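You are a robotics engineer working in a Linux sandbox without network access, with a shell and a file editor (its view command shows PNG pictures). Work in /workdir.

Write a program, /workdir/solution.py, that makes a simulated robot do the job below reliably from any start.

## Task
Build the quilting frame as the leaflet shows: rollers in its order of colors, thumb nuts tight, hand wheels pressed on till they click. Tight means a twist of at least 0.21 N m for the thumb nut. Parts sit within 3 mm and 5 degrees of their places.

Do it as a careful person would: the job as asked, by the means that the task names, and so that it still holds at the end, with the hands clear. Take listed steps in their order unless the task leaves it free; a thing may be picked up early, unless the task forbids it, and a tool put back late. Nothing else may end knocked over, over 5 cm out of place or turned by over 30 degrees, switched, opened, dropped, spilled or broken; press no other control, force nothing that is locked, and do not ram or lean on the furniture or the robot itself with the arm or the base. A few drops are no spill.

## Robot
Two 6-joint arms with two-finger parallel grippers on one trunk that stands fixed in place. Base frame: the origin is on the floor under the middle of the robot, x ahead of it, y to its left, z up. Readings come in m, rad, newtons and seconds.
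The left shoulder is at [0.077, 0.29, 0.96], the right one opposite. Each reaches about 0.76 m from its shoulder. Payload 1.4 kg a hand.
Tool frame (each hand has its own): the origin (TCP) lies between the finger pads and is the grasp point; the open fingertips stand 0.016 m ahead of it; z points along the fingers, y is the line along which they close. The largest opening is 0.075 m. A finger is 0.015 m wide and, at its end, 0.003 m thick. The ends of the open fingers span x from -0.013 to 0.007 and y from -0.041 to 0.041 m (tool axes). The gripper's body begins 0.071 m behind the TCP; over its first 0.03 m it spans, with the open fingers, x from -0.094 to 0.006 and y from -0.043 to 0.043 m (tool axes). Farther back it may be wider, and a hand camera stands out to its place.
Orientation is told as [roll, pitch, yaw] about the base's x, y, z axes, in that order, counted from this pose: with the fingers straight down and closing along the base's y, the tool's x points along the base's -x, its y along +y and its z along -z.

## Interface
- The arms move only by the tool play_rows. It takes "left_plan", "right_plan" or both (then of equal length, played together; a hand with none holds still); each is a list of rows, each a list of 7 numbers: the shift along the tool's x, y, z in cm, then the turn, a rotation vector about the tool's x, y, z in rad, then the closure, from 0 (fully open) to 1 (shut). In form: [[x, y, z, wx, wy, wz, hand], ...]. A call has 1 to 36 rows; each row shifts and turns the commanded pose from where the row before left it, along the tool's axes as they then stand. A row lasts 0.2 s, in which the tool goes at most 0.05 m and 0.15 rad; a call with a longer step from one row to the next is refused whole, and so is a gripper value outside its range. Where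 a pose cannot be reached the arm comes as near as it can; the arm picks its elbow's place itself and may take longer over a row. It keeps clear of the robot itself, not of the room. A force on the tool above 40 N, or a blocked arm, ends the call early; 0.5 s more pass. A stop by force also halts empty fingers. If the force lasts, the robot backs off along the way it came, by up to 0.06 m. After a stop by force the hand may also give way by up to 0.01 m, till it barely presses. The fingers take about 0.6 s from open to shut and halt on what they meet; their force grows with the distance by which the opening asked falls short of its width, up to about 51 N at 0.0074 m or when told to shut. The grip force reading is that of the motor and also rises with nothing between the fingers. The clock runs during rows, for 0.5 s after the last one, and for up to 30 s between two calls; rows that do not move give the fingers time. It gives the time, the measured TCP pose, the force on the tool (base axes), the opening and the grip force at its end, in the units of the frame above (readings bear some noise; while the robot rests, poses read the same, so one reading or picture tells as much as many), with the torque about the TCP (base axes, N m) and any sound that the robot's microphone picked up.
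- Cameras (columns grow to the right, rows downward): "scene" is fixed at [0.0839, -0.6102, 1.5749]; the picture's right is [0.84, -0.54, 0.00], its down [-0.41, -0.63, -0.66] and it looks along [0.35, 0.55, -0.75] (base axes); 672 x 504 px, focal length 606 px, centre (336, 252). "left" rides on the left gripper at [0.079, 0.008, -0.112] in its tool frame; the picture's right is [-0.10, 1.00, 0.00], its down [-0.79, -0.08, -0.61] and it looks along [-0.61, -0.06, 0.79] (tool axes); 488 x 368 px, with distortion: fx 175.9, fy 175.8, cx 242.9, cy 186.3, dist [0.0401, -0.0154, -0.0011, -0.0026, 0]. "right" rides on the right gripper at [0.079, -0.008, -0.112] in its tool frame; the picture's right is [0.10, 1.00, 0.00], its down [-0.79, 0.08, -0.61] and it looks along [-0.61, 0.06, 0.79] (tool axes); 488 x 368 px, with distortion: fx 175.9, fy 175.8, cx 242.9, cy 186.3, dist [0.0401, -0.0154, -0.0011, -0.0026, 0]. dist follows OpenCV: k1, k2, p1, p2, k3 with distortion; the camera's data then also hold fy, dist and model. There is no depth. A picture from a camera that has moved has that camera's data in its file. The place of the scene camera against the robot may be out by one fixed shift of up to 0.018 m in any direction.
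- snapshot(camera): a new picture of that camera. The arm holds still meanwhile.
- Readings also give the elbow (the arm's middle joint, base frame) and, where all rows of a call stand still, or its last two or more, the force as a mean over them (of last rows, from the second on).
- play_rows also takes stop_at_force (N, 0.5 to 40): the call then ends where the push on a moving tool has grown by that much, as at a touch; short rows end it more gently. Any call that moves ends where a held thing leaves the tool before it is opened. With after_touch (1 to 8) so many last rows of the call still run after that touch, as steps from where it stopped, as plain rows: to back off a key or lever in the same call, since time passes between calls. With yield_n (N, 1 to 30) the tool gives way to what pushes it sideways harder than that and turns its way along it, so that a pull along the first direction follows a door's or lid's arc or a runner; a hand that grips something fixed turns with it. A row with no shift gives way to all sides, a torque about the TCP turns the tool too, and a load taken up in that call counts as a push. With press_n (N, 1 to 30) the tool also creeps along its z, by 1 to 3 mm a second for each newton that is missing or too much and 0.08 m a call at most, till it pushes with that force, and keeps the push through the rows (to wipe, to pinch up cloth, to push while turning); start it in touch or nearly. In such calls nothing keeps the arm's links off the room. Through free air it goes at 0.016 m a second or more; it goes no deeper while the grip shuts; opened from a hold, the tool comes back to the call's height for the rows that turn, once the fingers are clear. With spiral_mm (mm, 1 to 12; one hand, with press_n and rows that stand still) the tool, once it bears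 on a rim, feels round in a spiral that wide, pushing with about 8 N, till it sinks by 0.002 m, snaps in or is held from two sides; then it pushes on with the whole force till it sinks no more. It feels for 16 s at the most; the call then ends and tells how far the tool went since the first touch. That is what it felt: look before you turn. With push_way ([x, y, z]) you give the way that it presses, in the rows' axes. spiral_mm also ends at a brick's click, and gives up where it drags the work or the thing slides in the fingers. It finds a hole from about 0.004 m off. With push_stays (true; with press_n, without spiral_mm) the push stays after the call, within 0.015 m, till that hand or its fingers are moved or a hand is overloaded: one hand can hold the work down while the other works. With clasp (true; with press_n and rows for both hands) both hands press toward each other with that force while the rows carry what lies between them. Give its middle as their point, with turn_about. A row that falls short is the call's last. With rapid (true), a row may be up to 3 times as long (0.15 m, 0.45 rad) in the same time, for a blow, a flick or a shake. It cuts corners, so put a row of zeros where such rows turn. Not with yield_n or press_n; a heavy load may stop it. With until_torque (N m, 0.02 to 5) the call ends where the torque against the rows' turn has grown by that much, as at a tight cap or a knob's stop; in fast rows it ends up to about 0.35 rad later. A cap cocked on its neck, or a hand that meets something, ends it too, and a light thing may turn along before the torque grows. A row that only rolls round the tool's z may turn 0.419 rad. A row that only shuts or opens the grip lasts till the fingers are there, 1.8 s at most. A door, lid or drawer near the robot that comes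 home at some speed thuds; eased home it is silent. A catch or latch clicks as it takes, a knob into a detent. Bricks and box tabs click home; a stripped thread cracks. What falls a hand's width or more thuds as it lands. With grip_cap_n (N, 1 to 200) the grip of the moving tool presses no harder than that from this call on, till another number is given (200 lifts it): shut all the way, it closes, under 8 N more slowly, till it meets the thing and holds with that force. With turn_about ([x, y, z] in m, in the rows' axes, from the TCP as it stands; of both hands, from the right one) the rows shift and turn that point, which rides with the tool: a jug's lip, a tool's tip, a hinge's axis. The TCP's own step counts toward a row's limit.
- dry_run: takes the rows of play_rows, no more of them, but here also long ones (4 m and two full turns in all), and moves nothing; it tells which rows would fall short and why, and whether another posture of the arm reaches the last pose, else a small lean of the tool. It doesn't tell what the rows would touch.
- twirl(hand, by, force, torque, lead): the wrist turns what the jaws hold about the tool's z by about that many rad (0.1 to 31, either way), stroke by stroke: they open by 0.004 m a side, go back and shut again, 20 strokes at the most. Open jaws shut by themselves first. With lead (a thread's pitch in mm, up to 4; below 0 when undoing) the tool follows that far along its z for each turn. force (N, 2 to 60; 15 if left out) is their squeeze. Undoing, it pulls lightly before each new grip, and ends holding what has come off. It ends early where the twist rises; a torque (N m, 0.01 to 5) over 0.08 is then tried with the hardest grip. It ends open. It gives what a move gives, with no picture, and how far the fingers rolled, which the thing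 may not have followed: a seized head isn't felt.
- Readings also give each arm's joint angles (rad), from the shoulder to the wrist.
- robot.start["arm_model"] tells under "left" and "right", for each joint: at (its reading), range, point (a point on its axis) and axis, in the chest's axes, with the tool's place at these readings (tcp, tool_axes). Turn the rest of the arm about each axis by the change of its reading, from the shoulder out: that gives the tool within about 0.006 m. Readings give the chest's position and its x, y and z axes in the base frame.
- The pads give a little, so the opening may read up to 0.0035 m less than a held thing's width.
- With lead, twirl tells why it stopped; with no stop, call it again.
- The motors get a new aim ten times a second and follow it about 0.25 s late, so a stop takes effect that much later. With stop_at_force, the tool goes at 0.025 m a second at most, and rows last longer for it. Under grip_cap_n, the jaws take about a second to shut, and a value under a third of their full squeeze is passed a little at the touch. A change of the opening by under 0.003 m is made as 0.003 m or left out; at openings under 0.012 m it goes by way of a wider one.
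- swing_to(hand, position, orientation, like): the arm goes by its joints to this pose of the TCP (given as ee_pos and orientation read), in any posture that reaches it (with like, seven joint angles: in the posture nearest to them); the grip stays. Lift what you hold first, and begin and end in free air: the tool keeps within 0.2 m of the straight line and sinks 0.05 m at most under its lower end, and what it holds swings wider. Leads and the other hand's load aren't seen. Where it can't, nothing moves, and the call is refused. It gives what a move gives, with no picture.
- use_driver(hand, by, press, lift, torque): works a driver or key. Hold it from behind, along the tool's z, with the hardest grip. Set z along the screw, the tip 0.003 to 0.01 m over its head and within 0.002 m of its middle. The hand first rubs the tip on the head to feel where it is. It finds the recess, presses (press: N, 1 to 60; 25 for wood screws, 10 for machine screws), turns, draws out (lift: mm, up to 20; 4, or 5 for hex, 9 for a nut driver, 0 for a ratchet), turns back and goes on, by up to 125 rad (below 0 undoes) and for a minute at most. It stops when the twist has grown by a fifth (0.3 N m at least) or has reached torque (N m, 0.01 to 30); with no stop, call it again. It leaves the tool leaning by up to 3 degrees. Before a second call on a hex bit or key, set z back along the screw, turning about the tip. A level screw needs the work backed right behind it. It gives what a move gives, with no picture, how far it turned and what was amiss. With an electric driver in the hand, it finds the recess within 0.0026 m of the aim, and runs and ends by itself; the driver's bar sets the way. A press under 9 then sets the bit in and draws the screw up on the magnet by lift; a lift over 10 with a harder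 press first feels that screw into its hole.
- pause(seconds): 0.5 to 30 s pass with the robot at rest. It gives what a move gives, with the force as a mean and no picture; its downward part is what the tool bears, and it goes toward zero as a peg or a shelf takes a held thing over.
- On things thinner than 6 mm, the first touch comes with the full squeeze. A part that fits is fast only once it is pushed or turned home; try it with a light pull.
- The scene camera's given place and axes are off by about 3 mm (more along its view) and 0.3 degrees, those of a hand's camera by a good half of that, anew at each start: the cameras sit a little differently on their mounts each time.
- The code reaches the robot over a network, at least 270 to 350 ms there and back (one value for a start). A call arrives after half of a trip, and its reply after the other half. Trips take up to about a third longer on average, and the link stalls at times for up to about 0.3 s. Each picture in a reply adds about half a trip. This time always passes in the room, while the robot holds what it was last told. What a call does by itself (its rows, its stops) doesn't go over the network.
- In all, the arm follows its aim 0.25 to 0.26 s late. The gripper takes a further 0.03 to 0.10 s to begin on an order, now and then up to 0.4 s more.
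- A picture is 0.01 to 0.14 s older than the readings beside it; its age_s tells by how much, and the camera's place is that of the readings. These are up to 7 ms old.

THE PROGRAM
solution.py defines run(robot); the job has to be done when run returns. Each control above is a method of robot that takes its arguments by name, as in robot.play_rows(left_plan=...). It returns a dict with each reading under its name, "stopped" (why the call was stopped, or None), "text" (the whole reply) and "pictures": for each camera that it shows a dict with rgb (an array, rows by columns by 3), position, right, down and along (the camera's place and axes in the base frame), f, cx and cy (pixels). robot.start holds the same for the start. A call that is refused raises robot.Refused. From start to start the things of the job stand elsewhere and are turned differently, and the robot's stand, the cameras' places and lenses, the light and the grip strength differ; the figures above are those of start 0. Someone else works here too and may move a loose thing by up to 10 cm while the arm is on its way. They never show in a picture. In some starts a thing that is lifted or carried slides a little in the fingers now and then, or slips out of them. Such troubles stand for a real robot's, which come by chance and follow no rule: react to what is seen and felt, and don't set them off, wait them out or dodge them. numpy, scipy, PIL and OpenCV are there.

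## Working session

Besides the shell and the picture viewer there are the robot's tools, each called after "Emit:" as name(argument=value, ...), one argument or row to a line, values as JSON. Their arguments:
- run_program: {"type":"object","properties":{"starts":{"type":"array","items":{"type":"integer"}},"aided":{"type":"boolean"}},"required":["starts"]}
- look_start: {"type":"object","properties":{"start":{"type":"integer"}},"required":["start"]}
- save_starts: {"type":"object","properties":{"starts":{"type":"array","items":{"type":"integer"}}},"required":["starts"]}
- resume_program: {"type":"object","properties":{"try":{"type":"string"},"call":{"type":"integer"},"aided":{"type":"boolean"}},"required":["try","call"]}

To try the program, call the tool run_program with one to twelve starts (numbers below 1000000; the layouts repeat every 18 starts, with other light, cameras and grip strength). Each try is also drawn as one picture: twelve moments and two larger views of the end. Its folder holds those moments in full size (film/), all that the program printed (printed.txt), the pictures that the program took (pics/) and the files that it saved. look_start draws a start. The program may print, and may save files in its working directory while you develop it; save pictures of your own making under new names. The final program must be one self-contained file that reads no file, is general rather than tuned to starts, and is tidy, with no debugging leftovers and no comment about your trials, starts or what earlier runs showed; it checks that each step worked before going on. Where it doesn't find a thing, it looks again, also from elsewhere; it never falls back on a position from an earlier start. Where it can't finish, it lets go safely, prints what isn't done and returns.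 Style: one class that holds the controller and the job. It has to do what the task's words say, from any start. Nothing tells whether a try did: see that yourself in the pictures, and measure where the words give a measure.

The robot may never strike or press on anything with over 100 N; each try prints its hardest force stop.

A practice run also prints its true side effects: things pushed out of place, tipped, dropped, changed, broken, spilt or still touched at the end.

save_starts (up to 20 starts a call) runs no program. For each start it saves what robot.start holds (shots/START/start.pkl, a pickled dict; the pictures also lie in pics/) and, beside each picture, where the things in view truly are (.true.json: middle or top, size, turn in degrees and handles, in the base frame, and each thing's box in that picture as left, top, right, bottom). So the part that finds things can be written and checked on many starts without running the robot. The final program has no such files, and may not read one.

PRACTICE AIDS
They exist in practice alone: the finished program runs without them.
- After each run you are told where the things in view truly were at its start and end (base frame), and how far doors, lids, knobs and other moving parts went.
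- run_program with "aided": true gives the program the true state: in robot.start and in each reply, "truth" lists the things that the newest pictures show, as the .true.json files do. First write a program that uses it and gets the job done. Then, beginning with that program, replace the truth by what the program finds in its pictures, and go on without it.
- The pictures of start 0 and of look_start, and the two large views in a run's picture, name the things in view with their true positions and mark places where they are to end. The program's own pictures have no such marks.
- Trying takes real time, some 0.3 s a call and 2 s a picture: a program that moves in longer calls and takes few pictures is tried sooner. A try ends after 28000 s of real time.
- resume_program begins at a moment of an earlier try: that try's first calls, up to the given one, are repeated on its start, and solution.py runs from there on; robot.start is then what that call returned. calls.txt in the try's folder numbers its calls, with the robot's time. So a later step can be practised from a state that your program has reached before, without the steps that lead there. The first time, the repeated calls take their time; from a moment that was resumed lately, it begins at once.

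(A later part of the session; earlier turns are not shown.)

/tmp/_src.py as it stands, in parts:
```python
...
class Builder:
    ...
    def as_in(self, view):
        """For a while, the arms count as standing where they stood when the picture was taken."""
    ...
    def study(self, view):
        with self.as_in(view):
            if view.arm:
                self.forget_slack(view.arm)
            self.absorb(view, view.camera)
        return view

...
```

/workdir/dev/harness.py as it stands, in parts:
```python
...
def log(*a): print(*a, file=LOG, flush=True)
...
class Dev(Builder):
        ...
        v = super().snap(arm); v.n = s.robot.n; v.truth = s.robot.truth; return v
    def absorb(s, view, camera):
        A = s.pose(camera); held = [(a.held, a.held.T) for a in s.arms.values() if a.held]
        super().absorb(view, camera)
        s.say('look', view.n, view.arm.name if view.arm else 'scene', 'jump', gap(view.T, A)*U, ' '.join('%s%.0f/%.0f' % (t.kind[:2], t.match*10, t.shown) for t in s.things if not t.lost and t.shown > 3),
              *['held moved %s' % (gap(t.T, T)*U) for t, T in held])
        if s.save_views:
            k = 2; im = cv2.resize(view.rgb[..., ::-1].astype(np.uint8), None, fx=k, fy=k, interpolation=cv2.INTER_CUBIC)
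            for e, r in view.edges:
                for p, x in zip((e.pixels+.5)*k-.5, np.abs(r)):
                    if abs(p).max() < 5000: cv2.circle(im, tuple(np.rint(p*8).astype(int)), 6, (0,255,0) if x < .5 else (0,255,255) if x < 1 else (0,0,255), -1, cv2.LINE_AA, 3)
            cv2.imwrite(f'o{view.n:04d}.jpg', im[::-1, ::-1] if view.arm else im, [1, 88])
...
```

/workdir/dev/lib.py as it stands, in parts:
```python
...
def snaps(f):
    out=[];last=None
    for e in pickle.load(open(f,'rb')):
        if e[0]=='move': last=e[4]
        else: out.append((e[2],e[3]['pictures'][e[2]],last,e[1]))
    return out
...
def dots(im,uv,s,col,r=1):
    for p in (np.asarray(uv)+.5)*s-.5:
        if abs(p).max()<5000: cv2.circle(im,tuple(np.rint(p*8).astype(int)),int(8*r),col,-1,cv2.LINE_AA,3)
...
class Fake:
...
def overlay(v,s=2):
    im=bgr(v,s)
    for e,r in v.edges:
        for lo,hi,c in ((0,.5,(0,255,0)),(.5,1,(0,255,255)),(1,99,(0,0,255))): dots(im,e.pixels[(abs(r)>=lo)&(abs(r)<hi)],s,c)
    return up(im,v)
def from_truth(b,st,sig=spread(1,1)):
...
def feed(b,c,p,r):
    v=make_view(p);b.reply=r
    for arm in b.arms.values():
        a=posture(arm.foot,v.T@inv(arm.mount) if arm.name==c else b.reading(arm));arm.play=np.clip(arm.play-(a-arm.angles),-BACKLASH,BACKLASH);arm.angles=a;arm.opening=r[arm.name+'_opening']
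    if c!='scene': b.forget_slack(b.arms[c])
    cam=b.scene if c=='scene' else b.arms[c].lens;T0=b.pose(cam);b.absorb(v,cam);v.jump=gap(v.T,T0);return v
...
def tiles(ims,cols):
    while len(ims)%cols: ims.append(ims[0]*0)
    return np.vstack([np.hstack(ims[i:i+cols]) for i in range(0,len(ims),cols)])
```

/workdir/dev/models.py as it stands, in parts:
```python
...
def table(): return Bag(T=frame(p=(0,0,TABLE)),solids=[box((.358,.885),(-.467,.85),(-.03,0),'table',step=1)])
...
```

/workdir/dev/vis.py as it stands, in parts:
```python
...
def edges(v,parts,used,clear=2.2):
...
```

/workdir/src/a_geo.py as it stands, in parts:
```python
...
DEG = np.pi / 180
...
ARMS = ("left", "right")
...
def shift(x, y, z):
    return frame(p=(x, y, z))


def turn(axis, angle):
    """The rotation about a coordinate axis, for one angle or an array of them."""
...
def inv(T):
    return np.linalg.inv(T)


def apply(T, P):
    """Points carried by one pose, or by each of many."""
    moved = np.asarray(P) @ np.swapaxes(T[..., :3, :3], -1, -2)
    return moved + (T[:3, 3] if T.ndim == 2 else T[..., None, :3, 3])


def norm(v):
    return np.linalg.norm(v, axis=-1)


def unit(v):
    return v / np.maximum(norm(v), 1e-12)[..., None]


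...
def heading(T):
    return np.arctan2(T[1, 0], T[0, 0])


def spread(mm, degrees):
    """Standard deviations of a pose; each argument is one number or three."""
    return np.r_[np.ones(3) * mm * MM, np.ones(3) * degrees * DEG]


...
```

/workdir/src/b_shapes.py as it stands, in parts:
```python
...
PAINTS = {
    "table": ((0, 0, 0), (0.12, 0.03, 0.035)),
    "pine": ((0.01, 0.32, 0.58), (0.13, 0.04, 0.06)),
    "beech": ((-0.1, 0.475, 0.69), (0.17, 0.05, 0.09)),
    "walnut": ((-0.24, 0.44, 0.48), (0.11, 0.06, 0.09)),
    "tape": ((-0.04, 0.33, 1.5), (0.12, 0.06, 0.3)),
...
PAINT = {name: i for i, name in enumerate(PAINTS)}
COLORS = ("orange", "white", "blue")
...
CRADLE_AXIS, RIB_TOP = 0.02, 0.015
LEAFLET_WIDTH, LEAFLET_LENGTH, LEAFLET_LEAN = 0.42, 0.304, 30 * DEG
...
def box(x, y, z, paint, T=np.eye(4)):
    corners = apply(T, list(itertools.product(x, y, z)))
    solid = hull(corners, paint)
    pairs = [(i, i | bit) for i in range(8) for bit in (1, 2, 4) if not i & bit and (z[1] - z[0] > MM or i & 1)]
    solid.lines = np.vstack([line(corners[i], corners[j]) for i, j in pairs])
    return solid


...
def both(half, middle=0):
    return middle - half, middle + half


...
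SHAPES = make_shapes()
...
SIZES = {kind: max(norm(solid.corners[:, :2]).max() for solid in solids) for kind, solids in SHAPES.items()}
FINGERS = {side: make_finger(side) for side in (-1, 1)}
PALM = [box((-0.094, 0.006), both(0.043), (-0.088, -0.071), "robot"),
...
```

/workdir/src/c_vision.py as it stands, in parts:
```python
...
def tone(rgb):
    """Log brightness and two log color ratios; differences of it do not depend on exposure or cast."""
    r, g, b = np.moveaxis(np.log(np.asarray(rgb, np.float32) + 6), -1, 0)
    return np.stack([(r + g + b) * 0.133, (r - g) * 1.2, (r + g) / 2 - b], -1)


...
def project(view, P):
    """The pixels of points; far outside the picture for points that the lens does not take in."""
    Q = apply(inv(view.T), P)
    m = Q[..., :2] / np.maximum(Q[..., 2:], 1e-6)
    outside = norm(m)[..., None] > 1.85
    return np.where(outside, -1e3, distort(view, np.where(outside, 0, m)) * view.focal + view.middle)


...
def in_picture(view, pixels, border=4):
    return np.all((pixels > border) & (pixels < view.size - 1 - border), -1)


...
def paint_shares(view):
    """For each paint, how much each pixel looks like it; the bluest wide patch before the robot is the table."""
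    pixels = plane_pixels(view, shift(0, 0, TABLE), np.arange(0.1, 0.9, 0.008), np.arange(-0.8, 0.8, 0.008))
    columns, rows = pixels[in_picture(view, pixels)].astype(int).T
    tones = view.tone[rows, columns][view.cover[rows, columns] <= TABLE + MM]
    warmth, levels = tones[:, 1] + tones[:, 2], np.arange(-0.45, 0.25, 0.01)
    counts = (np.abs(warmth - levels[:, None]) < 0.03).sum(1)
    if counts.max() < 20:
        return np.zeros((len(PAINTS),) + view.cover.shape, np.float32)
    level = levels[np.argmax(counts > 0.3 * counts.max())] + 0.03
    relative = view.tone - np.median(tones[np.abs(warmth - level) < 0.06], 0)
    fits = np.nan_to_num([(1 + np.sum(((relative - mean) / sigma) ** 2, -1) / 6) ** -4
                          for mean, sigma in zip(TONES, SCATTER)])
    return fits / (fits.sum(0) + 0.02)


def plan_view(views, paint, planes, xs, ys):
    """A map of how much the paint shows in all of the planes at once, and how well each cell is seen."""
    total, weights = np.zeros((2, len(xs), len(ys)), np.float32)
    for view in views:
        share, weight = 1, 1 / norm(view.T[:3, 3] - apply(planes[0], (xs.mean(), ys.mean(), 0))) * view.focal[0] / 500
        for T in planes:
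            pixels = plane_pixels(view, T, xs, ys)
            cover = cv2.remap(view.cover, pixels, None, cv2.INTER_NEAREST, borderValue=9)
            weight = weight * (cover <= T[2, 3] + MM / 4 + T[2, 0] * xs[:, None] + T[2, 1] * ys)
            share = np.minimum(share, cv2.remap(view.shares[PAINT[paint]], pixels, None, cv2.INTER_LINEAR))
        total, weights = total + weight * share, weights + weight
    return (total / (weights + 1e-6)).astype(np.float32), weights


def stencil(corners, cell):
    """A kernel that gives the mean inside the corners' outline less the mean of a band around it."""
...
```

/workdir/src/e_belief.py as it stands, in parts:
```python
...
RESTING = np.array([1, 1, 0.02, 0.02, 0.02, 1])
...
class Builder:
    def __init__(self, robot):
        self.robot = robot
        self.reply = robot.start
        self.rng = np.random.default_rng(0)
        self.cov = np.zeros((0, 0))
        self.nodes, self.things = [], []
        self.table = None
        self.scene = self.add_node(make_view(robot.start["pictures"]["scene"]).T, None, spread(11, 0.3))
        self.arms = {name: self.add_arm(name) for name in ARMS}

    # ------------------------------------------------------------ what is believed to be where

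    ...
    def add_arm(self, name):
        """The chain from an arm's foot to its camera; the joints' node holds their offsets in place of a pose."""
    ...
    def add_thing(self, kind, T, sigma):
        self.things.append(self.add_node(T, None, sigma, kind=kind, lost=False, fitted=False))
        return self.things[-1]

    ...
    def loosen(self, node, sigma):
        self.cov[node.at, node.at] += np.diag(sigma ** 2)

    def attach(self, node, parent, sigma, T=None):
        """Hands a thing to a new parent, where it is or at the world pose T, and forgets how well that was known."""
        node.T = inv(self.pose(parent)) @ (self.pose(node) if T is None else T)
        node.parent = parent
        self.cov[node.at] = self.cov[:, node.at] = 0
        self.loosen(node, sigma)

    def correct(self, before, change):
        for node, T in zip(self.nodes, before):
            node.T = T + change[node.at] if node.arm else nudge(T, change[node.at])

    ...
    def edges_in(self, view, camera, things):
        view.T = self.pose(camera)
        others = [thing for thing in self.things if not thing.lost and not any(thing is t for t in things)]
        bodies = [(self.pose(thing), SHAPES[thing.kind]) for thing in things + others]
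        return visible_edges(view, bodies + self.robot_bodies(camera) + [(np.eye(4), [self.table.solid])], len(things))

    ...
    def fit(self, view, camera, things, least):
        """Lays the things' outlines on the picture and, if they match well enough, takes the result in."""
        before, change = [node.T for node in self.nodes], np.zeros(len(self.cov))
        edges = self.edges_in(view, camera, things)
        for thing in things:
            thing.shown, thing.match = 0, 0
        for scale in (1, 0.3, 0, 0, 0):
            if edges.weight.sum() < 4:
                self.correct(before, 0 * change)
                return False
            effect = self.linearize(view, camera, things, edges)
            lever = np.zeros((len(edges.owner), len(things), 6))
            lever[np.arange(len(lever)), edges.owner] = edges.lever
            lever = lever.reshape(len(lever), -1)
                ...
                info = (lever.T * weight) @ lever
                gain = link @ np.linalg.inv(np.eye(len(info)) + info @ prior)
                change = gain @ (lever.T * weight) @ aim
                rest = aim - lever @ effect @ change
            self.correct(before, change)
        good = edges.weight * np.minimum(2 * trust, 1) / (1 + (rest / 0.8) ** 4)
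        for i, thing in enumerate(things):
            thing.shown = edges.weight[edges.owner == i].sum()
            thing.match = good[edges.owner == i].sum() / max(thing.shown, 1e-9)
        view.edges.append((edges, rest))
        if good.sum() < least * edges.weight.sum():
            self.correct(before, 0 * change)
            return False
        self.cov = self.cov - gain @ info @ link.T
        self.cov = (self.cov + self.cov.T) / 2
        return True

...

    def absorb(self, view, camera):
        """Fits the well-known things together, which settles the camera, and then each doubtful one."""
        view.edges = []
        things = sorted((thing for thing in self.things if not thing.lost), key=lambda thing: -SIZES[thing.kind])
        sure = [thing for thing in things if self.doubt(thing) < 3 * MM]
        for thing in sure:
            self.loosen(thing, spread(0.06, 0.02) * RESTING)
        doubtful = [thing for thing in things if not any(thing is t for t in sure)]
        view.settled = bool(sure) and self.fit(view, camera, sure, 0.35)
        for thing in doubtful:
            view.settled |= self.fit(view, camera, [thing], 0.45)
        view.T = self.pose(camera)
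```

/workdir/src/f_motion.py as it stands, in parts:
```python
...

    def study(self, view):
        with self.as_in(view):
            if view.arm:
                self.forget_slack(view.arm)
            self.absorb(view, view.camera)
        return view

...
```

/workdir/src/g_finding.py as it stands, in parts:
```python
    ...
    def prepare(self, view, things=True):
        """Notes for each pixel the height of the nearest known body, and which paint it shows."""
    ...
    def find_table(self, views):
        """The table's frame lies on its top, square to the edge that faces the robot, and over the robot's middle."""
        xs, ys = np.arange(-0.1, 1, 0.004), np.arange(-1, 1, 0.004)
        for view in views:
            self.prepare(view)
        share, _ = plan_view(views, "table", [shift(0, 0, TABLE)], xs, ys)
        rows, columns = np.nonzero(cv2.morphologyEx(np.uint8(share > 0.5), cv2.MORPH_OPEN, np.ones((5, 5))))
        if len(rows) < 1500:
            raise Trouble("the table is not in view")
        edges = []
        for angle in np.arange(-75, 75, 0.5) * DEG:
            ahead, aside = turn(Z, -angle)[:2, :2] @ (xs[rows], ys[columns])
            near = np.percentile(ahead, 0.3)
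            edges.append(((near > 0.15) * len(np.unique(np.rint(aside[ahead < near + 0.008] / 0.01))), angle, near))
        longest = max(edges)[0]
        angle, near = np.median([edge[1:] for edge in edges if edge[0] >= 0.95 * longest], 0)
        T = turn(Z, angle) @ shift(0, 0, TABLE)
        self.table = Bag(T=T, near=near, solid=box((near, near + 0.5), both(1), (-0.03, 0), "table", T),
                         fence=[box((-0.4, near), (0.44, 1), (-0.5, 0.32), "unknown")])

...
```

```bash
cd /workdir; python3 - <<'E'
s=open('src/c_vision.py').read()
s=s.replace("return np.zeros((len(PAINTS),) + view.cover.shape, np.float32)","return np.zeros((len(PAINTS),) + view.cover.shape, np.uint8)")
s=s.replace("    return fits / (fits.sum(0) + 0.02)","    return np.uint8(255 * fits / (fits.sum(0) + 0.02))")
s=s.replace("np.minimum(share, cv2.remap(view.shares[PAINT[paint]], pixels, None, cv2.INTER_LINEAR))","np.minimum(share, cv2.remap(view.shares[paint], pixels, None, cv2.INTER_LINEAR) / np.float32(255))")
open('src/c_vision.py','w').write(s)
s=open('src/g_finding.py').read()
s=s.replace('plan_view(views, "table", ','plan_view(views, PAINT["table"], ')
s+='''
    def propose(self, kind, rest, views, count):
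        """The likeliest poses of a thing that rests this way, by where its paints show in the plan view."""
        cell = 0.002 if SIZES[kind] < 0.05 else 0.003
        xs, ys = np.arange(self.table.near - 0.04, self.table.near + 0.5, cell), np.arange(-0.56, 0.66, cell)
        marks = []
        for solid in MARKS[kind]:
            corners = apply(rest, solid.corners)
            low, high = corners[:, 2].min(), corners[:, 2].max()
            planes = [self.table.T @ shift(0, 0, low + part * (high - low)) for part in (0.3, 0.8)]
            share, seen = plan_view(views, solid.paint, planes, xs, ys)
            marks.append((corners, np.where(seen > 0, share, 0.15).astype(np.float32)))
        round_ = SIZES[kind] < 0.05 and abs(rest[2, 2]) > 0.9
        yaws = np.arange(0, 1 if round_ else 360 if len(marks) > 1 or kind == "leaflet" else 180,
                         3 if SIZES[kind] > 0.05 else 20) * DEG
        best, best_yaw = np.full((2, len(xs), len(ys)), -1.0)
        for yaw in yaws:
            merit = np.mean([cv2.filter2D(share, -1, stencil(apply(turn(Z, yaw), corners), cell))
                             for corners, share in marks], 0)
            best_yaw[merit > best], best = yaw, np.maximum(best, merit)
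        grid, poses = np.stack(np.meshgrid(xs, ys, indexing="ij"), -1), []
        while len(poses) < count and best.max() > (0.35 * poses[0][0] if poses else 0.05):
            at = np.unravel_index(best.argmax(), best.shape)
            poses.append((best[at], self.table.T @ shift(*grid[at], 0) @ turn(Z, best_yaw[at]) @ rest))
            along, across = np.moveaxis((grid - grid[at]) @ turn(Z, best_yaw[at])[:2, :2], -1, 0)
            best[(np.abs(along) < 0.012 + 0.7 * SIZES[kind]) & (np.abs(across) < 0.02)] = -1
        return poses

    def try_place(self, thing, T, views):
        """Fits the thing near a pose in the pictures that show it best; gives the match, and changes nothing."""
        before, cov = [node.T for node in self.nodes], self.cov.copy()
        self.attach(thing, None, ROUGH[thing.kind] * RESTING, T)
        sights = []
        for view in views:
            with self.as_in(view):
                sights.append((self.edges_in(view, view.camera, [thing]).weight.sum(), view))
        good = shown = 0
        for _, view in sorted(sights, key=lambda sight: -sight[0])[:3]:
            with self.as_in(view):
                self.fit(view, view.camera, [thing], 0.35)
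            good, shown = good + thing.match * thing.shown, shown + thing.shown
        T, self.cov = thing.T, cov
        self.correct(before, np.zeros(len(cov)))
        return good / (shown + 8), T

    def find(self, things, views, rests):
        """Looks for lost things of one kind in the pictures."""
        kind = things[0].kind
        for view in views:
            self.prepare(view)
        offers = []
        for rest in rests:
            for merit, T in self.propose(kind, rest, views, len(things) + 2):
                for twin in [T, T @ turn(Z, np.pi)] if kind in COLORS else [T]:
                    match, fitted = self.try_place(things[0], twin, views)
                    offers.append((match + 0.5 * merit, match, merit, fitted))
        offers.sort(key=lambda offer: -offer[0])
        self.offers = offers
        for thing in things:
            if not offers or offers[0][1] < 0.35 or offers[0][0] < 0.55:
                return
            T = offers[0][-1]
            self.attach(thing, None, 0.4 * ROUGH[kind] * RESTING, T)
            thing.lost = False
            offers = [offer for offer in offers if norm(apply(inv(T), offer[-1][:3, 3]) / (SIZES[kind], 0.015, 1)) > 1]
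'''
open('src/g_finding.py','w').write(s)
s=open('src/b_shapes.py').read()
s=s.replace('''FINGERS = {side''','''MARKS = {kind: solids[:1] for kind, solids in SHAPES.items()}
MARKS.update({color: SHAPES[color][2:] for color in COLORS}, base=SHAPES["base"][:2], nut=SHAPES["nut"][1:2],
             leaflet=[box((0.004, 0.03), both(LEAFLET_WIDTH / 2), (0.006, 0.01), "white")])
ROUGH = {kind: spread((4, 4, 4), 2 if size > 0.05 else 10) for kind, size in SIZES.items()}
ROUGH["leaflet"] = spread(12, 1.5)
RESTS = {kind: [np.eye(4)] for kind in SHAPES}
RESTS.update({color: [shift(0, 0, CRADLE_AXIS)] for color in COLORS}, washer=[shift(0, 0, RIB_TOP)])
FINGERS = {side''')
open('src/b_shapes.py','w').write(s)
s=open('src/e_belief.py').read()
s=s.replace("        view.edges.append((edges, rest))\n","        getattr(view, 'edges', []).append((edges, rest))  # DEV\n")
s=s.replace("        view.edges = []\n","        view.edges = []  # DEV\n")
open('src/e_belief.py','w').write(s)
E
cat >> dev/lib.py <<'E'
def load(f):
    n,st=pickle.load(open(f,'rb'));b=Builder.__new__(Builder);vars(b).update(st)
    for v in getattr(b,'V',[]): v.rgb=v.rgb.astype(np.float32);v.tone=tone(cv2.GaussianBlur(v.rgb,(0,0),.7))
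    return b
KIND={'frame base':'base','side cheek':'cheek','cap rail':'rail','washer':'washer','hand wheel':'wheel','thumb nut':'nut'}
def true_pose(t):
    k=KIND.get(t['name'],t['name'].split()[0]);c=t['centre']
    T=shift(c[0],c[1],t['foot_top_z'][0])@turn(Z,(t['yaw']+90)*DEG)
    if k in COLORS: T=shift(*c)@turn(Z,(t['yaw']+90)*DEG)@shift(.0065,0,0)
    return k,T
E
cat > dev/t8.py <<'E'
from lib import *
for d in sys.argv[1:]:
    b=load(d+'/ck_sweep.pkl');V=b.V;TT=[true_pose(t) for v in V for t in v.truth];print('==',d);t00=time.time()
    for group in ([('base',1)],[('leaflet',1),('orange',1),('blue',1),('white',1),('cheek',2),('rail',2)],[('cradle',1),('strip',1),('wheel',3),('nut',4),('washer',4)]):
        for k,n in group:
            th=[b.add_thing(k,np.eye(4),spread(1,1)) for _ in range(n)]
            for t in th: t.lost=True
            t0=time.time();b.find(th,V,RESTS[k]);err=[]
            for t in th:
                c=[T for kk,T in TT if kk==k]
                if t.lost: err.append('LOST')
                elif c: T=min(c,key=lambda T:norm(T[:3,3]-t.T[:3,3]));err.append('%.0f'%(1e3*norm(T[:3,3]-t.T[:3,3]))+('/%.0f'%((heading(inv(T)@t.T))/DEG) if k in COLORS+('base',) else ''))
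                else: err.append('(%.3f %.3f %.0f)'%(*t.T[:2,3],heading(t.T)/DEG))
            print(k,' '.join(err),'|',' '.join('%.0f+%.0f'%(o[1]*100,o[2]*100) for o in b.offers[:n+2]),end=' ;; ')
        for v in V: b.study(v)
    print('%.0fs'%(time.time()-t00))
    cv2.imwrite('v/s%s.png'%d.split('start')[1],tiles([cv2.resize(overlay(v),(732,552)) for v in V[1:7]],3))
E
python3 dev/t8.py runs/009_start11 runs/010_start1* > /tmp/a.txt 2>&1 & python3 dev/t8.py runs/010_start2[478] runs/010_start30 > /tmp/b.txt 2>&1; wait; cat /tmp/a.txt /tmp/b.txt
```

```text
== runs/009_start11
base 14/0 | 85+47 86+38 78+39 ;; leaflet LOST | 34+33 23+33 20+34 ;; orange 12/-180 | 72+73 66+73 ;; blue 13/0 | 69+59 68+59 ;; white LOST | 14+44 13+44 10+40 ;; cheek 10 12 | 64+31 59+29 26+18 23+19 ;; rail 9 10 | 85+43 79+36 65+24 41+27 ;; cradle LOST | 36+30 6+28 4+24 ;; strip (0.668 -0.021 -42) | 57+46 27+33 14+26 ;; wheel 13 LOST LOST | 54+59 31+68 33+60 ;; nut 11 10 12 10 | 69+67 69+66 69+64 62+49 13+74 14+48 ;; washer 14 LOST LOST LOST | 65+54 7+46 8+37 4+44 7+37 7+38 ;; 15s
== runs/010_start18
base 1/0 | 81+48 81+42 80+43 ;; leaflet (0.695 -0.019 1) | 47+34 12+33 10+34 ;; orange 3/179 | 70+45 64+45 29+19 ;; blue 3/179 | 76+39 61+39 9+15 ;; white LOST | 29+22 27+22 17+37 ;; cheek 9 8 | 58+30 40+31 27+35 19+23 ;; rail 1 1 | 72+38 78+21 41+28 42+26 ;; cradle LOST | 2+17 2+17 1+16 ;; strip (0.576 0.422 174) | 64+35 41+24 23+22 ;; wheel 2 6 4 | 61+43 39+62 41+44 ;; nut 1 230 240 LOST | 52+52 58+39 58+37 27+42 17+39 1+29 ;; washer 3 LOST LOST LOST | 60+41 7+46 3+41 0+46 0+40 0+40 ;; 17s
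== runs/010_start19
base 7/-0 | 86+43 86+36 84+39 ;; leaflet (0.688 -0.086 -1) | 56+35 53+38 53+37 ;; orange 7/180 | 71+68 67+68 ;; blue 6/-0 | 73+54 70+54 28+19 ;; white LOST | 43+23 35+23 21+35 ;; cheek 6 6 | 78+26 70+23 28+27 21+22 ;; rail 6 5 | 91+38 93+29 53+22 40+30 ;; cradle (0.572 0.215 -0) | 61+18 61+15 24+15 ;; strip (0.514 0.449 173) | 63+42 44+25 27+22 ;; wheel 5 6 8 | 69+65 48+62 40+61 ;; nut 5 198 5 5 | 76+60 76+57 71+63 70+61 3+45 5+36 ;; washer 5 6 5 6 | 68+44 67+46 64+45 59+42 33+39 4+39 ;; 15s
== runs/010_start24
base 4/0 | 86+47 87+41 85+40 ;; leaflet (0.689 -0.078 -0) | 65+34 63+38 64+34 ;; orange 2/180 | 58+53 48+53 27+19 ;; blue 2/180 | 64+43 62+43 24+16 ;; white 369/92 | 44+35 44+35 41+27 ;; cheek LOST LOST | 32+21 27+26 24+16 19+19 ;; rail 6 LOST | 40+35 37+31 30+25 25+22 ;; cradle LOST | 17+40 17+30 19+25 ;; strip (0.530 0.423 12) | 67+37 10+32 6+28 ;; wheel 1 3 1 | 76+55 61+61 58+49 ;; nut 3 281 6 71 | 51+58 43+57 45+53 38+58 16+42 5+38 ;; washer 1 2 2 1 | 70+56 72+41 68+37 64+38 14+31 15+28 ;; 15s
== runs/010_start27
base 2/-1 | 87+49 88+41 87+41 ;; leaflet (0.686 -0.088 0) | 60+29 53+32 53+30 ;; orange 2/-0 | 70+69 59+69 ;; blue 3/-0 | 73+57 71+57 ;; white LOST | 42+18 39+18 31+24 ;; cheek 1 0 | 72+29 65+36 30+22 24+20 ;; rail 1 2 | 92+47 90+40 54+27 9+29 ;; cradle (0.603 0.231 0) | 64+18 31+16 19+14 ;; strip (0.520 0.424 -1) | 68+47 46+26 40+25 ;; wheel 3 3 5 | 74+67 57+62 50+52 ;; nut 146 112 1 1 | 76+65 73+69 70+63 67+68 19+33 1+32 ;; washer 3 3 3 2 | 75+57 73+53 70+53 62+54 14+52 17+44 ;; 16s
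== runs/010_start28
base 3/-0 | 87+61 86+52 82+54 ;; leaflet (0.692 -0.079 -0) | 62+40 62+36 61+37 ;; orange 1/0 | 79+72 75+72 ;; blue 2/-180 | 66+59 65+59 ;; white 374/86 | 39+40 38+40 36+34 ;; cheek 3 3 | 74+33 71+29 41+19 12+17 ;; rail 3 3 | 81+52 76+52 64+32 54+32 ;; cradle (0.550 0.218 4) | 73+26 72+22 22+21 ;; strip (0.606 0.416 -0) | 70+43 43+24 16+24 ;; wheel 1 1 1 | 71+72 69+61 59+66 ;; nut 308 147 3 75 | 71+64 70+63 67+64 62+72 18+37 4+34 ;; washer 1 1 1 2 | 82+54 78+54 75+56 75+47 40+56 21+39 ;; 15s
== runs/010_start30
base 8/-2 | 81+41 82+38 63+39 ;; leaflet (0.693 -0.082 -0) | 75+39 75+35 75+35 ;; orange 8/-0 | 63+71 62+71 ;; blue 8/-0 | 75+58 74+58 ;; white 380/93 | 44+28 39+28 35+27 ;; cheek 9 9 | 85+25 76+24 26+15 7+17 ;; rail 10 9 | 86+48 82+42 55+28 46+25 ;; cradle LOST | 21+29 17+31 15+27 ;; strip (0.513 0.439 24) | 81+41 27+34 13+33 ;; wheel 7 8 9 | 66+65 58+60 54+59 ;; nut 8 210 57 8 | 71+70 74+59 69+62 46+67 18+39 9+40 ;; washer 7 8 8 9 | 74+65 77+57 69+51 65+49 28+46 10+33 ;; 14s
```

View /workdir/v/s24.png

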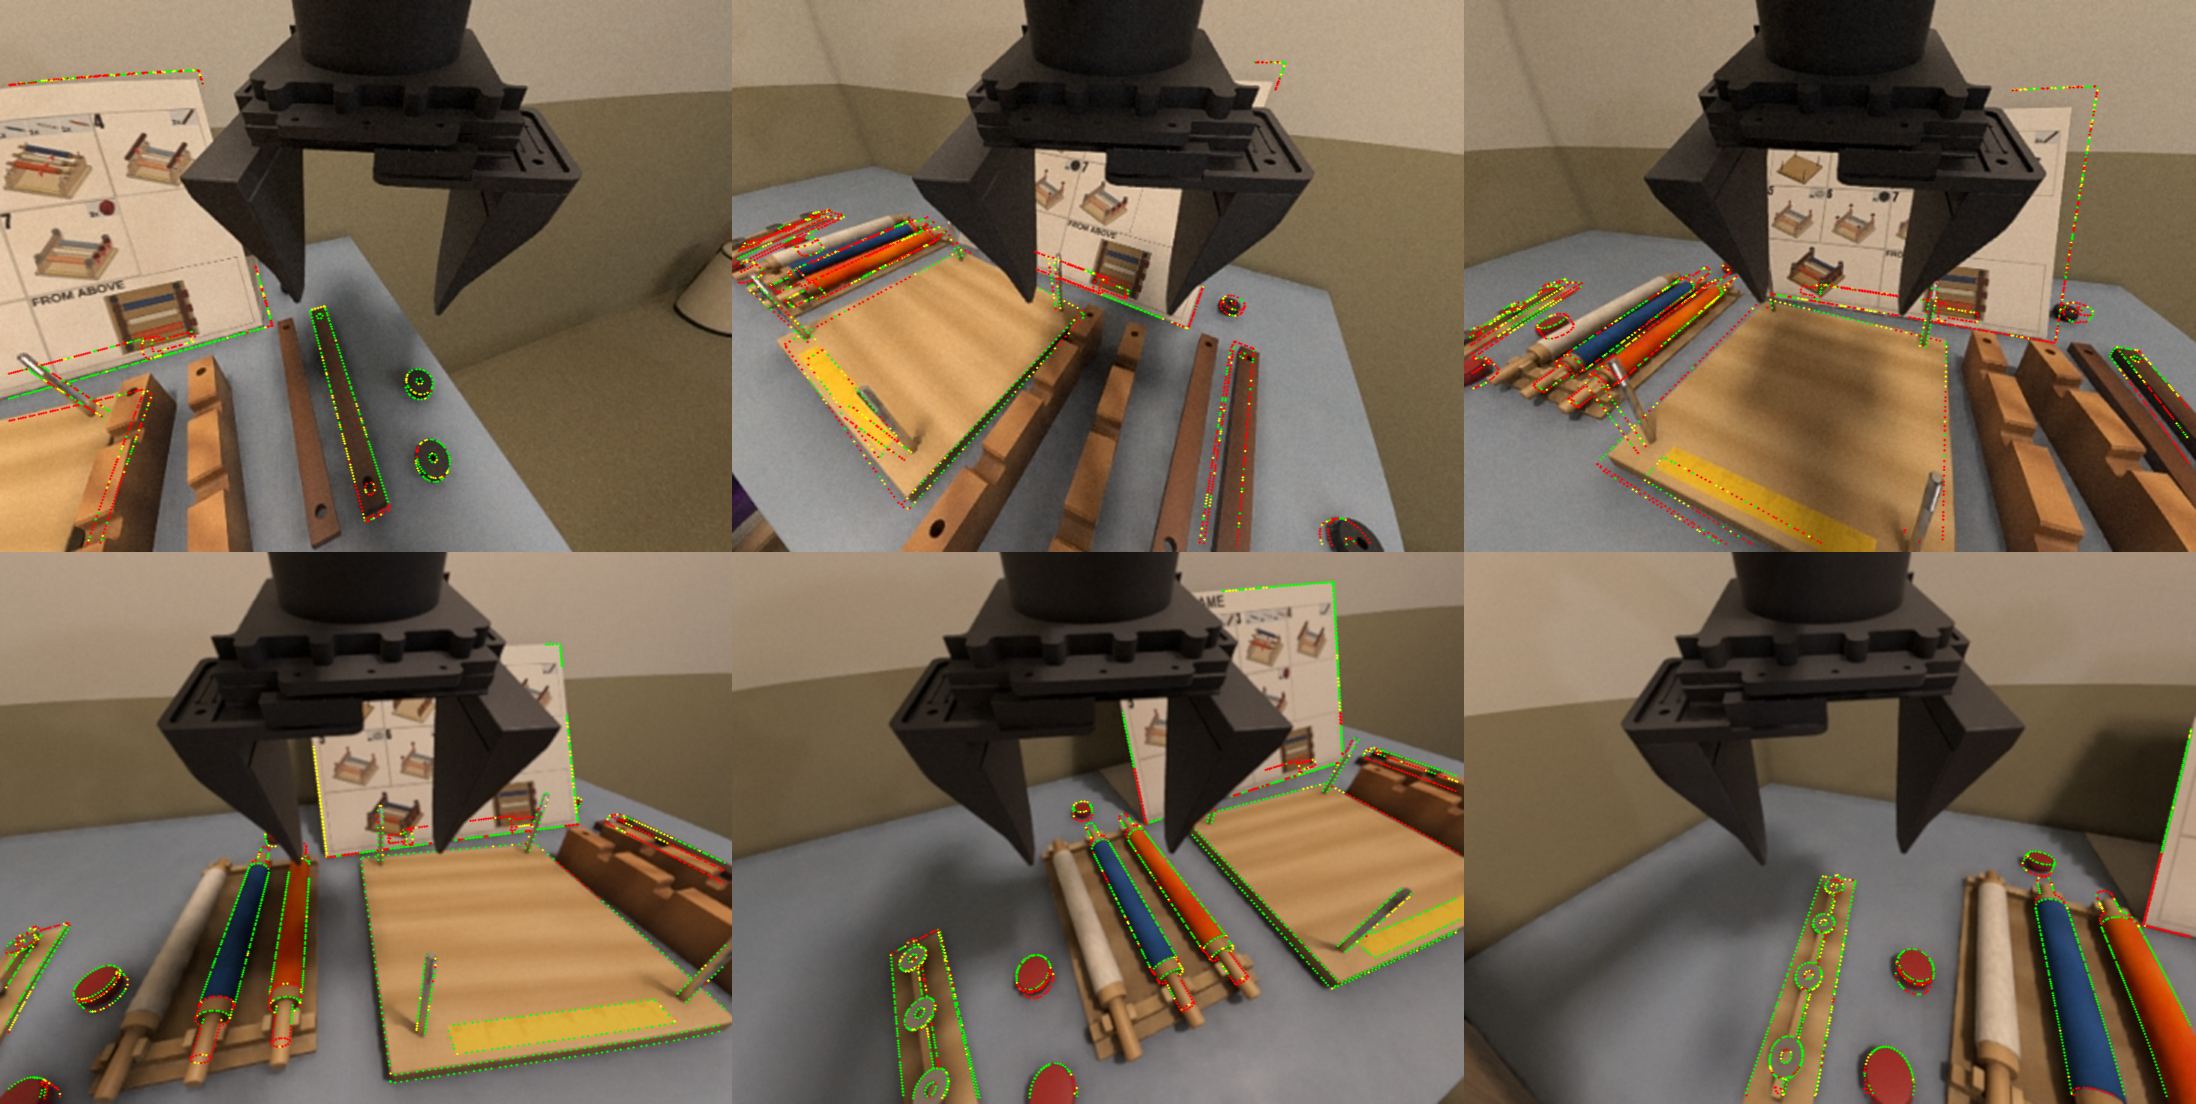

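```bash
cd /workdir; python3 - <<'E'
s=open('src/c_vision.py').read()
s=s.replace('''    return np.uint8(255''','''    fits[[PAINT["zinc"], PAINT["white"]]] = fits[PAINT["zinc"]] + fits[PAINT["white"]]
    return np.uint8(255''').replace("fits / (fits.sum(0) + 0.02))",'fits / (fits.sum(0) - fits[PAINT["zinc"]] + 0.02))')
open('src/c_vision.py','w').write(s)
s=open('src/e_belief.py').read()
s=s.replace('''        self.arms = {name: self.add_arm(name) for name in ARMS}
''','''        self.arms = {name: self.add_arm(name) for name in ARMS}
        self.untaught = [node.T for node in self.nodes], self.cov.copy()
''')
s=s.replace('''    def absorb(self, view, camera):''','''    def absorb(self, view, camera, least=0.35):''').replace("self.fit(view, camera, sure, 0.35)","self.fit(view, camera, sure, least)")
s=s.replace('''        view.edges.append''','''        view.edges.append''')
s=s.replace('''            thing.match = good[edges.owner == i].sum() / max(thing.shown, 1e-9)
''','''            thing.match = good[edges.owner == i].sum() / max(thing.shown, 1e-9)
            ends = (edges.owner == i) & (np.abs(edges.local[:, 0]) > 0.107)
            thing.ends = np.sum(good[ends] - 0.5 * edges.weight[ends])
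''').replace("thing.shown, thing.match = 0, 0","thing.shown = thing.match = thing.ends = 0")
open('src/e_belief.py','w').write(s)
s=open('src/f_motion.py').read()
s=s.replace("def study(self, view):","def study(self, view, least=0.35):").replace("self.absorb(view, view.camera)","self.absorb(view, view.camera, least)")
open('src/f_motion.py','w').write(s)
s=open('src/g_finding.py').read()
a=s.index("    def try_place")
s=s[:a]+'''    def richest(self, views, things):
        """The pictures, those first that show most of the things."""
        def shown(view):
            with self.as_in(view):
                return self.edges_in(view, view.camera, things).weight.sum()
        return sorted(views, key=shown, reverse=True)

    def try_place(self, thing, T, views):
        """Fits the thing near a pose in the pictures that show it best; gives the match, and changes nothing."""
        before, cov = [node.T for node in self.nodes], self.cov.copy()
        self.attach(thing, None, ROUGH[thing.kind] * RESTING, T)
        trial = Bag(good=0, shown=0, ends=0)
        for view in self.richest(views, [thing])[:3]:
            with self.as_in(view):
                self.fit(view, view.camera, [thing], 0.35)
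            trial.good += thing.match * thing.shown
            trial.shown += thing.shown
            trial.ends += thing.ends
        trial.T, trial.match, self.cov = thing.T, trial.good / (trial.shown + 8), cov
        self.correct(before, np.zeros(len(cov)))
        return trial

    def find(self, things, views, rests):
        """Looks for lost things of one kind in the pictures; a roller lies the way round that its ends fit better."""
        kind = things[0].kind
        for view in views:
            self.prepare(view)
        offers = []
        for rest in rests:
            for merit, T in self.propose(kind, rest, views, len(things) + 1):
                twins = [T, T @ turn(Z, np.pi)] if kind in COLORS else [T]
                trials = sorted((self.try_place(things[0], twin, views) for twin in twins), key=lambda trial: -trial.ends)
                trials[0].merit = trials[0].match + 0.5 * merit
                trials[0].margin = trials[0].ends - trials[-1].ends  # DEV
                offers.append(trials[0])
        self.offers = offers = sorted(offers, key=lambda offer: -offer.merit)  # DEV
        for thing in things:
            offers = [offer for offer in offers if offer.match > 0.38 and offer.merit > 0.58]
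            if offers:
                T = max(offers, key=lambda offer: offer.merit).T
                self.attach(thing, None, 0.4 * ROUGH[kind] * RESTING, T)
                thing.lost = False
                offers = [o for o in offers if norm(apply(inv(T), o.T[:3, 3]) / (SIZES[kind], 0.015, 1)) > 1]

    def calibrate(self, views):
        """Learns the errors of arms and cameras afresh from the things found so far."""
        poses, cov = self.untaught
        self.correct(poses, np.zeros(len(cov)))
        self.cov = np.zeros_like(self.cov)
        self.cov[:len(cov), :len(cov)] = cov
        for k in (X, Y):
            together = [node.at.start + k for node in [self.scene] + [arm.root for arm in self.arms.values()]]
            self.cov[np.ix_(together, together)] += 0.008 ** 2
        found = [thing for thing in self.things if not thing.lost]
        for thing in found:
            self.loosen(thing, spread(1.5, 0.5) * RESTING)
        for view in self.richest(views, found):
            self.study(view, least=0.55)
'''
open('src/g_finding.py','w').write(s)
s=open('dev/t8.py').read()
s=s.replace("V=b.V;","V=b.V;b.untaught=[n.T for n in b.nodes],b.cov.copy();")
s=s.replace("'%.0f+%.0f'%(o[1]*100,o[2]*100)","'%.0f'%(o.merit*100)+('m%.0f'%o.margin if k in COLORS else '')").replace("b.offers[:n+2]","b.offers[:n+1]")
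s=s.replace("        for v in V: b.study(v)","        b.calibrate(V);print('<',''.join('01'[v.settled] for v in V),end='> ')")
s=s.replace("[('leaflet',1),('orange',1),('blue',1),('white',1),('cheek',2),('rail',2)],[('cradle',1),","[('leaflet',1),('orange',1),('blue',1),('cheek',2),('rail',2)],[('white',1),('cradle',1),")
s=s.replace("elif c: T=","elif c and min(norm(T[:3,3]-t.T[:3,3]) for T in c)<.03: T=")
open('dev/t8.py','w').write(s)
E
sed -i 's/def absorb(s, view, camera):/def absorb(s, view, camera, *a):/; s/super().absorb(view, camera)/super().absorb(view, camera, *a)/' dev/harness.py
python3 dev/t8.py runs/009_start11 runs/010_start1* runs/010_start35 > /tmp/a.txt 2>&1 & sleep 1; python3 dev/t8.py runs/010_start2[478] runs/010_start30 > /tmp/b.txt 2>&1; wait; cat /tmp/a.txt /tmp/b.txt
```

```text
== runs/009_start11
base 14/0 | 109 98 ;; < 10111101> leaflet LOST | 55 46 ;; orange 14/0 | 102m10 40m2 ;; blue 14/0 | 99m11 ;; cheek 11 12 | 79 73 35 ;; rail 11 12 | 107 96 55 ;; < 11111101> white LOST | 72m13 40m3 ;; cradle LOST | 51 18 ;; strip (0.669 -0.020 -42) | 81 44 ;; wheel 14 LOST LOST | 88 67 63 ;; nut 11 12 12 11 | 104 103 99 87 45 ;; washer 14 LOST LOST LOST | 96 38 35 31 29 ;; < 11111111> 15s
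== runs/010_start18
base 1/0 | 105 102 ;; < 11111111> leaflet (0.695 -0.018 1) | 80 77 ;; orange 3/-1 | 104m17 48m1 ;; blue 2/-1 | 100m12 ;; cheek 1 1 | 91 80 46 ;; rail 2 1 | 115 109 46 ;; < 11111111> white 2/-1 | 81m13 41m3 ;; cradle (0.559 0.207 0) | 90 10 ;; strip (0.574 0.425 174) | 84 49 ;; wheel 6 6 5 | 83 81 73 ;; nut 1 (0.683 -0.320 -1) (0.718 -0.401 -1) (0.539 -0.422 -1) | 114 113 110 109 31 ;; washer 2 LOST LOST LOST | 95 39 36 36 32 ;; < 11111111> 18s
== runs/010_start19
base 7/-0 | 107 104 ;; < 11111101> leaflet (0.689 -0.084 -1) | 77 77 ;; orange 5/-0 | 99m6 ;; blue 6/-0 | 99m13 36m7 ;; cheek 6 6 | 91 82 40 ;; rail 7 6 | 109 107 54 ;; < 11111111> white LOST | 60m15 59m0 ;; cradle (0.572 0.214 -0) | 71 31 ;; strip (0.514 0.449 173) | 84 51 ;; wheel 5 7 6 | 102 93 81 ;; nut 5 (0.739 -0.401 -1) 6 6 | 107 106 100 100 27 ;; washer LOST LOST LOST LOST | 42 39 37 35 34 ;; < 11111111> 16s
== runs/010_start35
base 8/-1 | 103 100 ;; < 11111101> leaflet (0.680 -0.076 -1) | 82 81 ;; orange 7/-1 | 113m10 42m1 ;; blue 5/-1 | 106m9 ;; cheek 9 9 | 94 75 48 ;; rail 10 9 | 115 106 83 ;; < 11111111> white LOST | 60m1 59m15 ;; cradle LOST | 29 21 ;; strip (0.487 0.434 -1) | 87 32 ;; wheel 4 5 4 | 95 95 87 ;; nut 10 (0.733 -0.424 -1) (0.584 -0.429 -1) 9 | 105 105 104 103 29 ;; washer 4 4 4 LOST | 105 105 104 52 45 ;; < 11111111> 16s
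== runs/010_start24
base 4/0 | 109 107 ;; < 10111101> leaflet (0.689 -0.079 0) | 98 93 ;; orange 3/-0 | 100m7 ;; blue 3/0 | 101m6 ;; cheek 3 3 | 93 89 45 ;; rail 3 3 | 110 109 77 ;; < 11111111> white (0.691 -0.071 90) | 67m1 59m19 ;; cradle LOST | 33 33 ;; strip (0.524 0.419 13) | 95 26 ;; wheel 4 5 3 | 110 91 83 ;; nut (0.752 -0.332 0) (0.539 -0.433 -0) 3 2 | 112 105 103 86 37 ;; washer 4 3 LOST LOST | 110 102 40 40 31 ;; < 11111111> 16s
== runs/010_start27
base 2/-1 | 112 108 ;; < 11111101> leaflet (0.687 -0.088 0) | 81 78 ;; orange 3/-0 | 103m14 ;; blue 2/-0 | 101m10 ;; cheek 2 0 | 87 83 41 ;; rail 1 3 | 116 110 26 ;; < 11111111> white LOST | 54m0 50m5 ;; cradle (0.602 0.230 0) | 72 40 ;; strip (0.519 0.423 -1) | 91 61 ;; wheel 2 3 6 | 107 83 66 ;; nut (0.517 -0.356 0) (0.555 -0.439 0) 1 1 | 108 107 104 98 18 ;; washer 3 3 3 2 | 107 102 100 89 42 ;; < 11111111> 17s
== runs/010_start28
base 3/-0 | 117 108 ;; < 11111101> leaflet (0.692 -0.079 -0) | 92 89 ;; orange 2/0 | 115m16 47m1 ;; blue 2/0 | 93m14 ;; cheek 2 3 | 91 87 50 ;; rail 2 4 | 105 101 79 ;; < 11111111> white LOST | 65m1 60m20 ;; cradle (0.551 0.218 4) | 86 84 ;; strip (0.607 0.416 -0) | 92 58 ;; wheel 0 1 0 | 110 98 91 ;; nut (0.730 -0.357 -0) (0.577 -0.417 -1) (0.504 -0.421 -1) 3 | 104 101 99 98 35 ;; washer 2 2 2 LOST | 114 107 104 58 45 ;; < 11111111> 16s
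== runs/010_start30
base 8/-2 | 102 82 ;; < 11111101> leaflet (0.693 -0.083 -0) | 107 105 ;; orange 9/-0 | 99m8 ;; blue 8/-0 | 104m9 ;; cheek 8 8 | 96 88 16 ;; rail 10 8 | 108 102 69 ;; < 11111111> white (0.695 -0.076 90) | 64m1 63m7 ;; cradle LOST | 33 32 ;; strip (0.512 0.438 24) | 99 46 ;; wheel 8 10 8 | 99 95 74 ;; nut 8 (0.707 -0.413 -0) (0.554 -0.419 -0) 9 | 104 103 100 76 30 ;; washer 8 9 LOST LOST | 104 104 50 48 35 ;; < 11111111> 16s
```

```bash
cd /workdir; cat > dev/t9.py <<'E'
from lib import *
out=[]
for st in (0,4,9,16):
    S=snaps(f'runs/005_start{st}/log.pkl');b=Builder(Fake(pickle.load(open(f'shots/{st}/start.pkl','rb'))));from_truth(b,st)
    for i,(c,p,r,_) in enumerate(S[:35]):
        v=feed(b,c,p,r)
        for t in b.things:
            if t.kind=='wheel' and t.shown>20 and c!='scene':
                d=v.T[:3,3]-t.T[:3,3];px=project(v,apply(t.T,[0,0,.009]))
                if not in_picture(v,px,25): continue
                # virtual camera
                z=-unit(d-(0,0,.009));x=unit(np.cross(z,(0,0,1)));y=np.cross(z,x);g=np.linspace(-.028,.028,300)
                P=t.T[:3,3]+(0,0,.009)+g[None,:,None]*x+g[:,None,None]*y
                im=cv2.remap(v.rgb,project(v,P).astype(np.float32),None,cv2.INTER_CUBIC).clip(0,255)[...,::-1];im=np.uint8(255*(im/255)**.7).copy()
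                for zz,rr in ((0,.0153),(.0145,.0153),(.0177,.0143)):
                    a=np.linspace(0,6.28,20);Q=t.T[:3,3]+np.c_[rr*np.cos(a),rr*np.sin(a),zz+0*a]-v.T[:3,3];Q=Q/(Q@z)[:,None]*norm(d-(0,0,.009))
                    dots(im,np.c_[Q@x,Q@y]/.056*299+149.5,1,(0,255,0),1)
                out.append((norm(d)+.25*d[2]/norm(d),im))
out.sort(key=lambda o:o[0]);cv2.imwrite('v/a.png',tiles([o[1] for o in out[:10]],5))
E
python3 dev/t9.py
```

```text
(no output)
```

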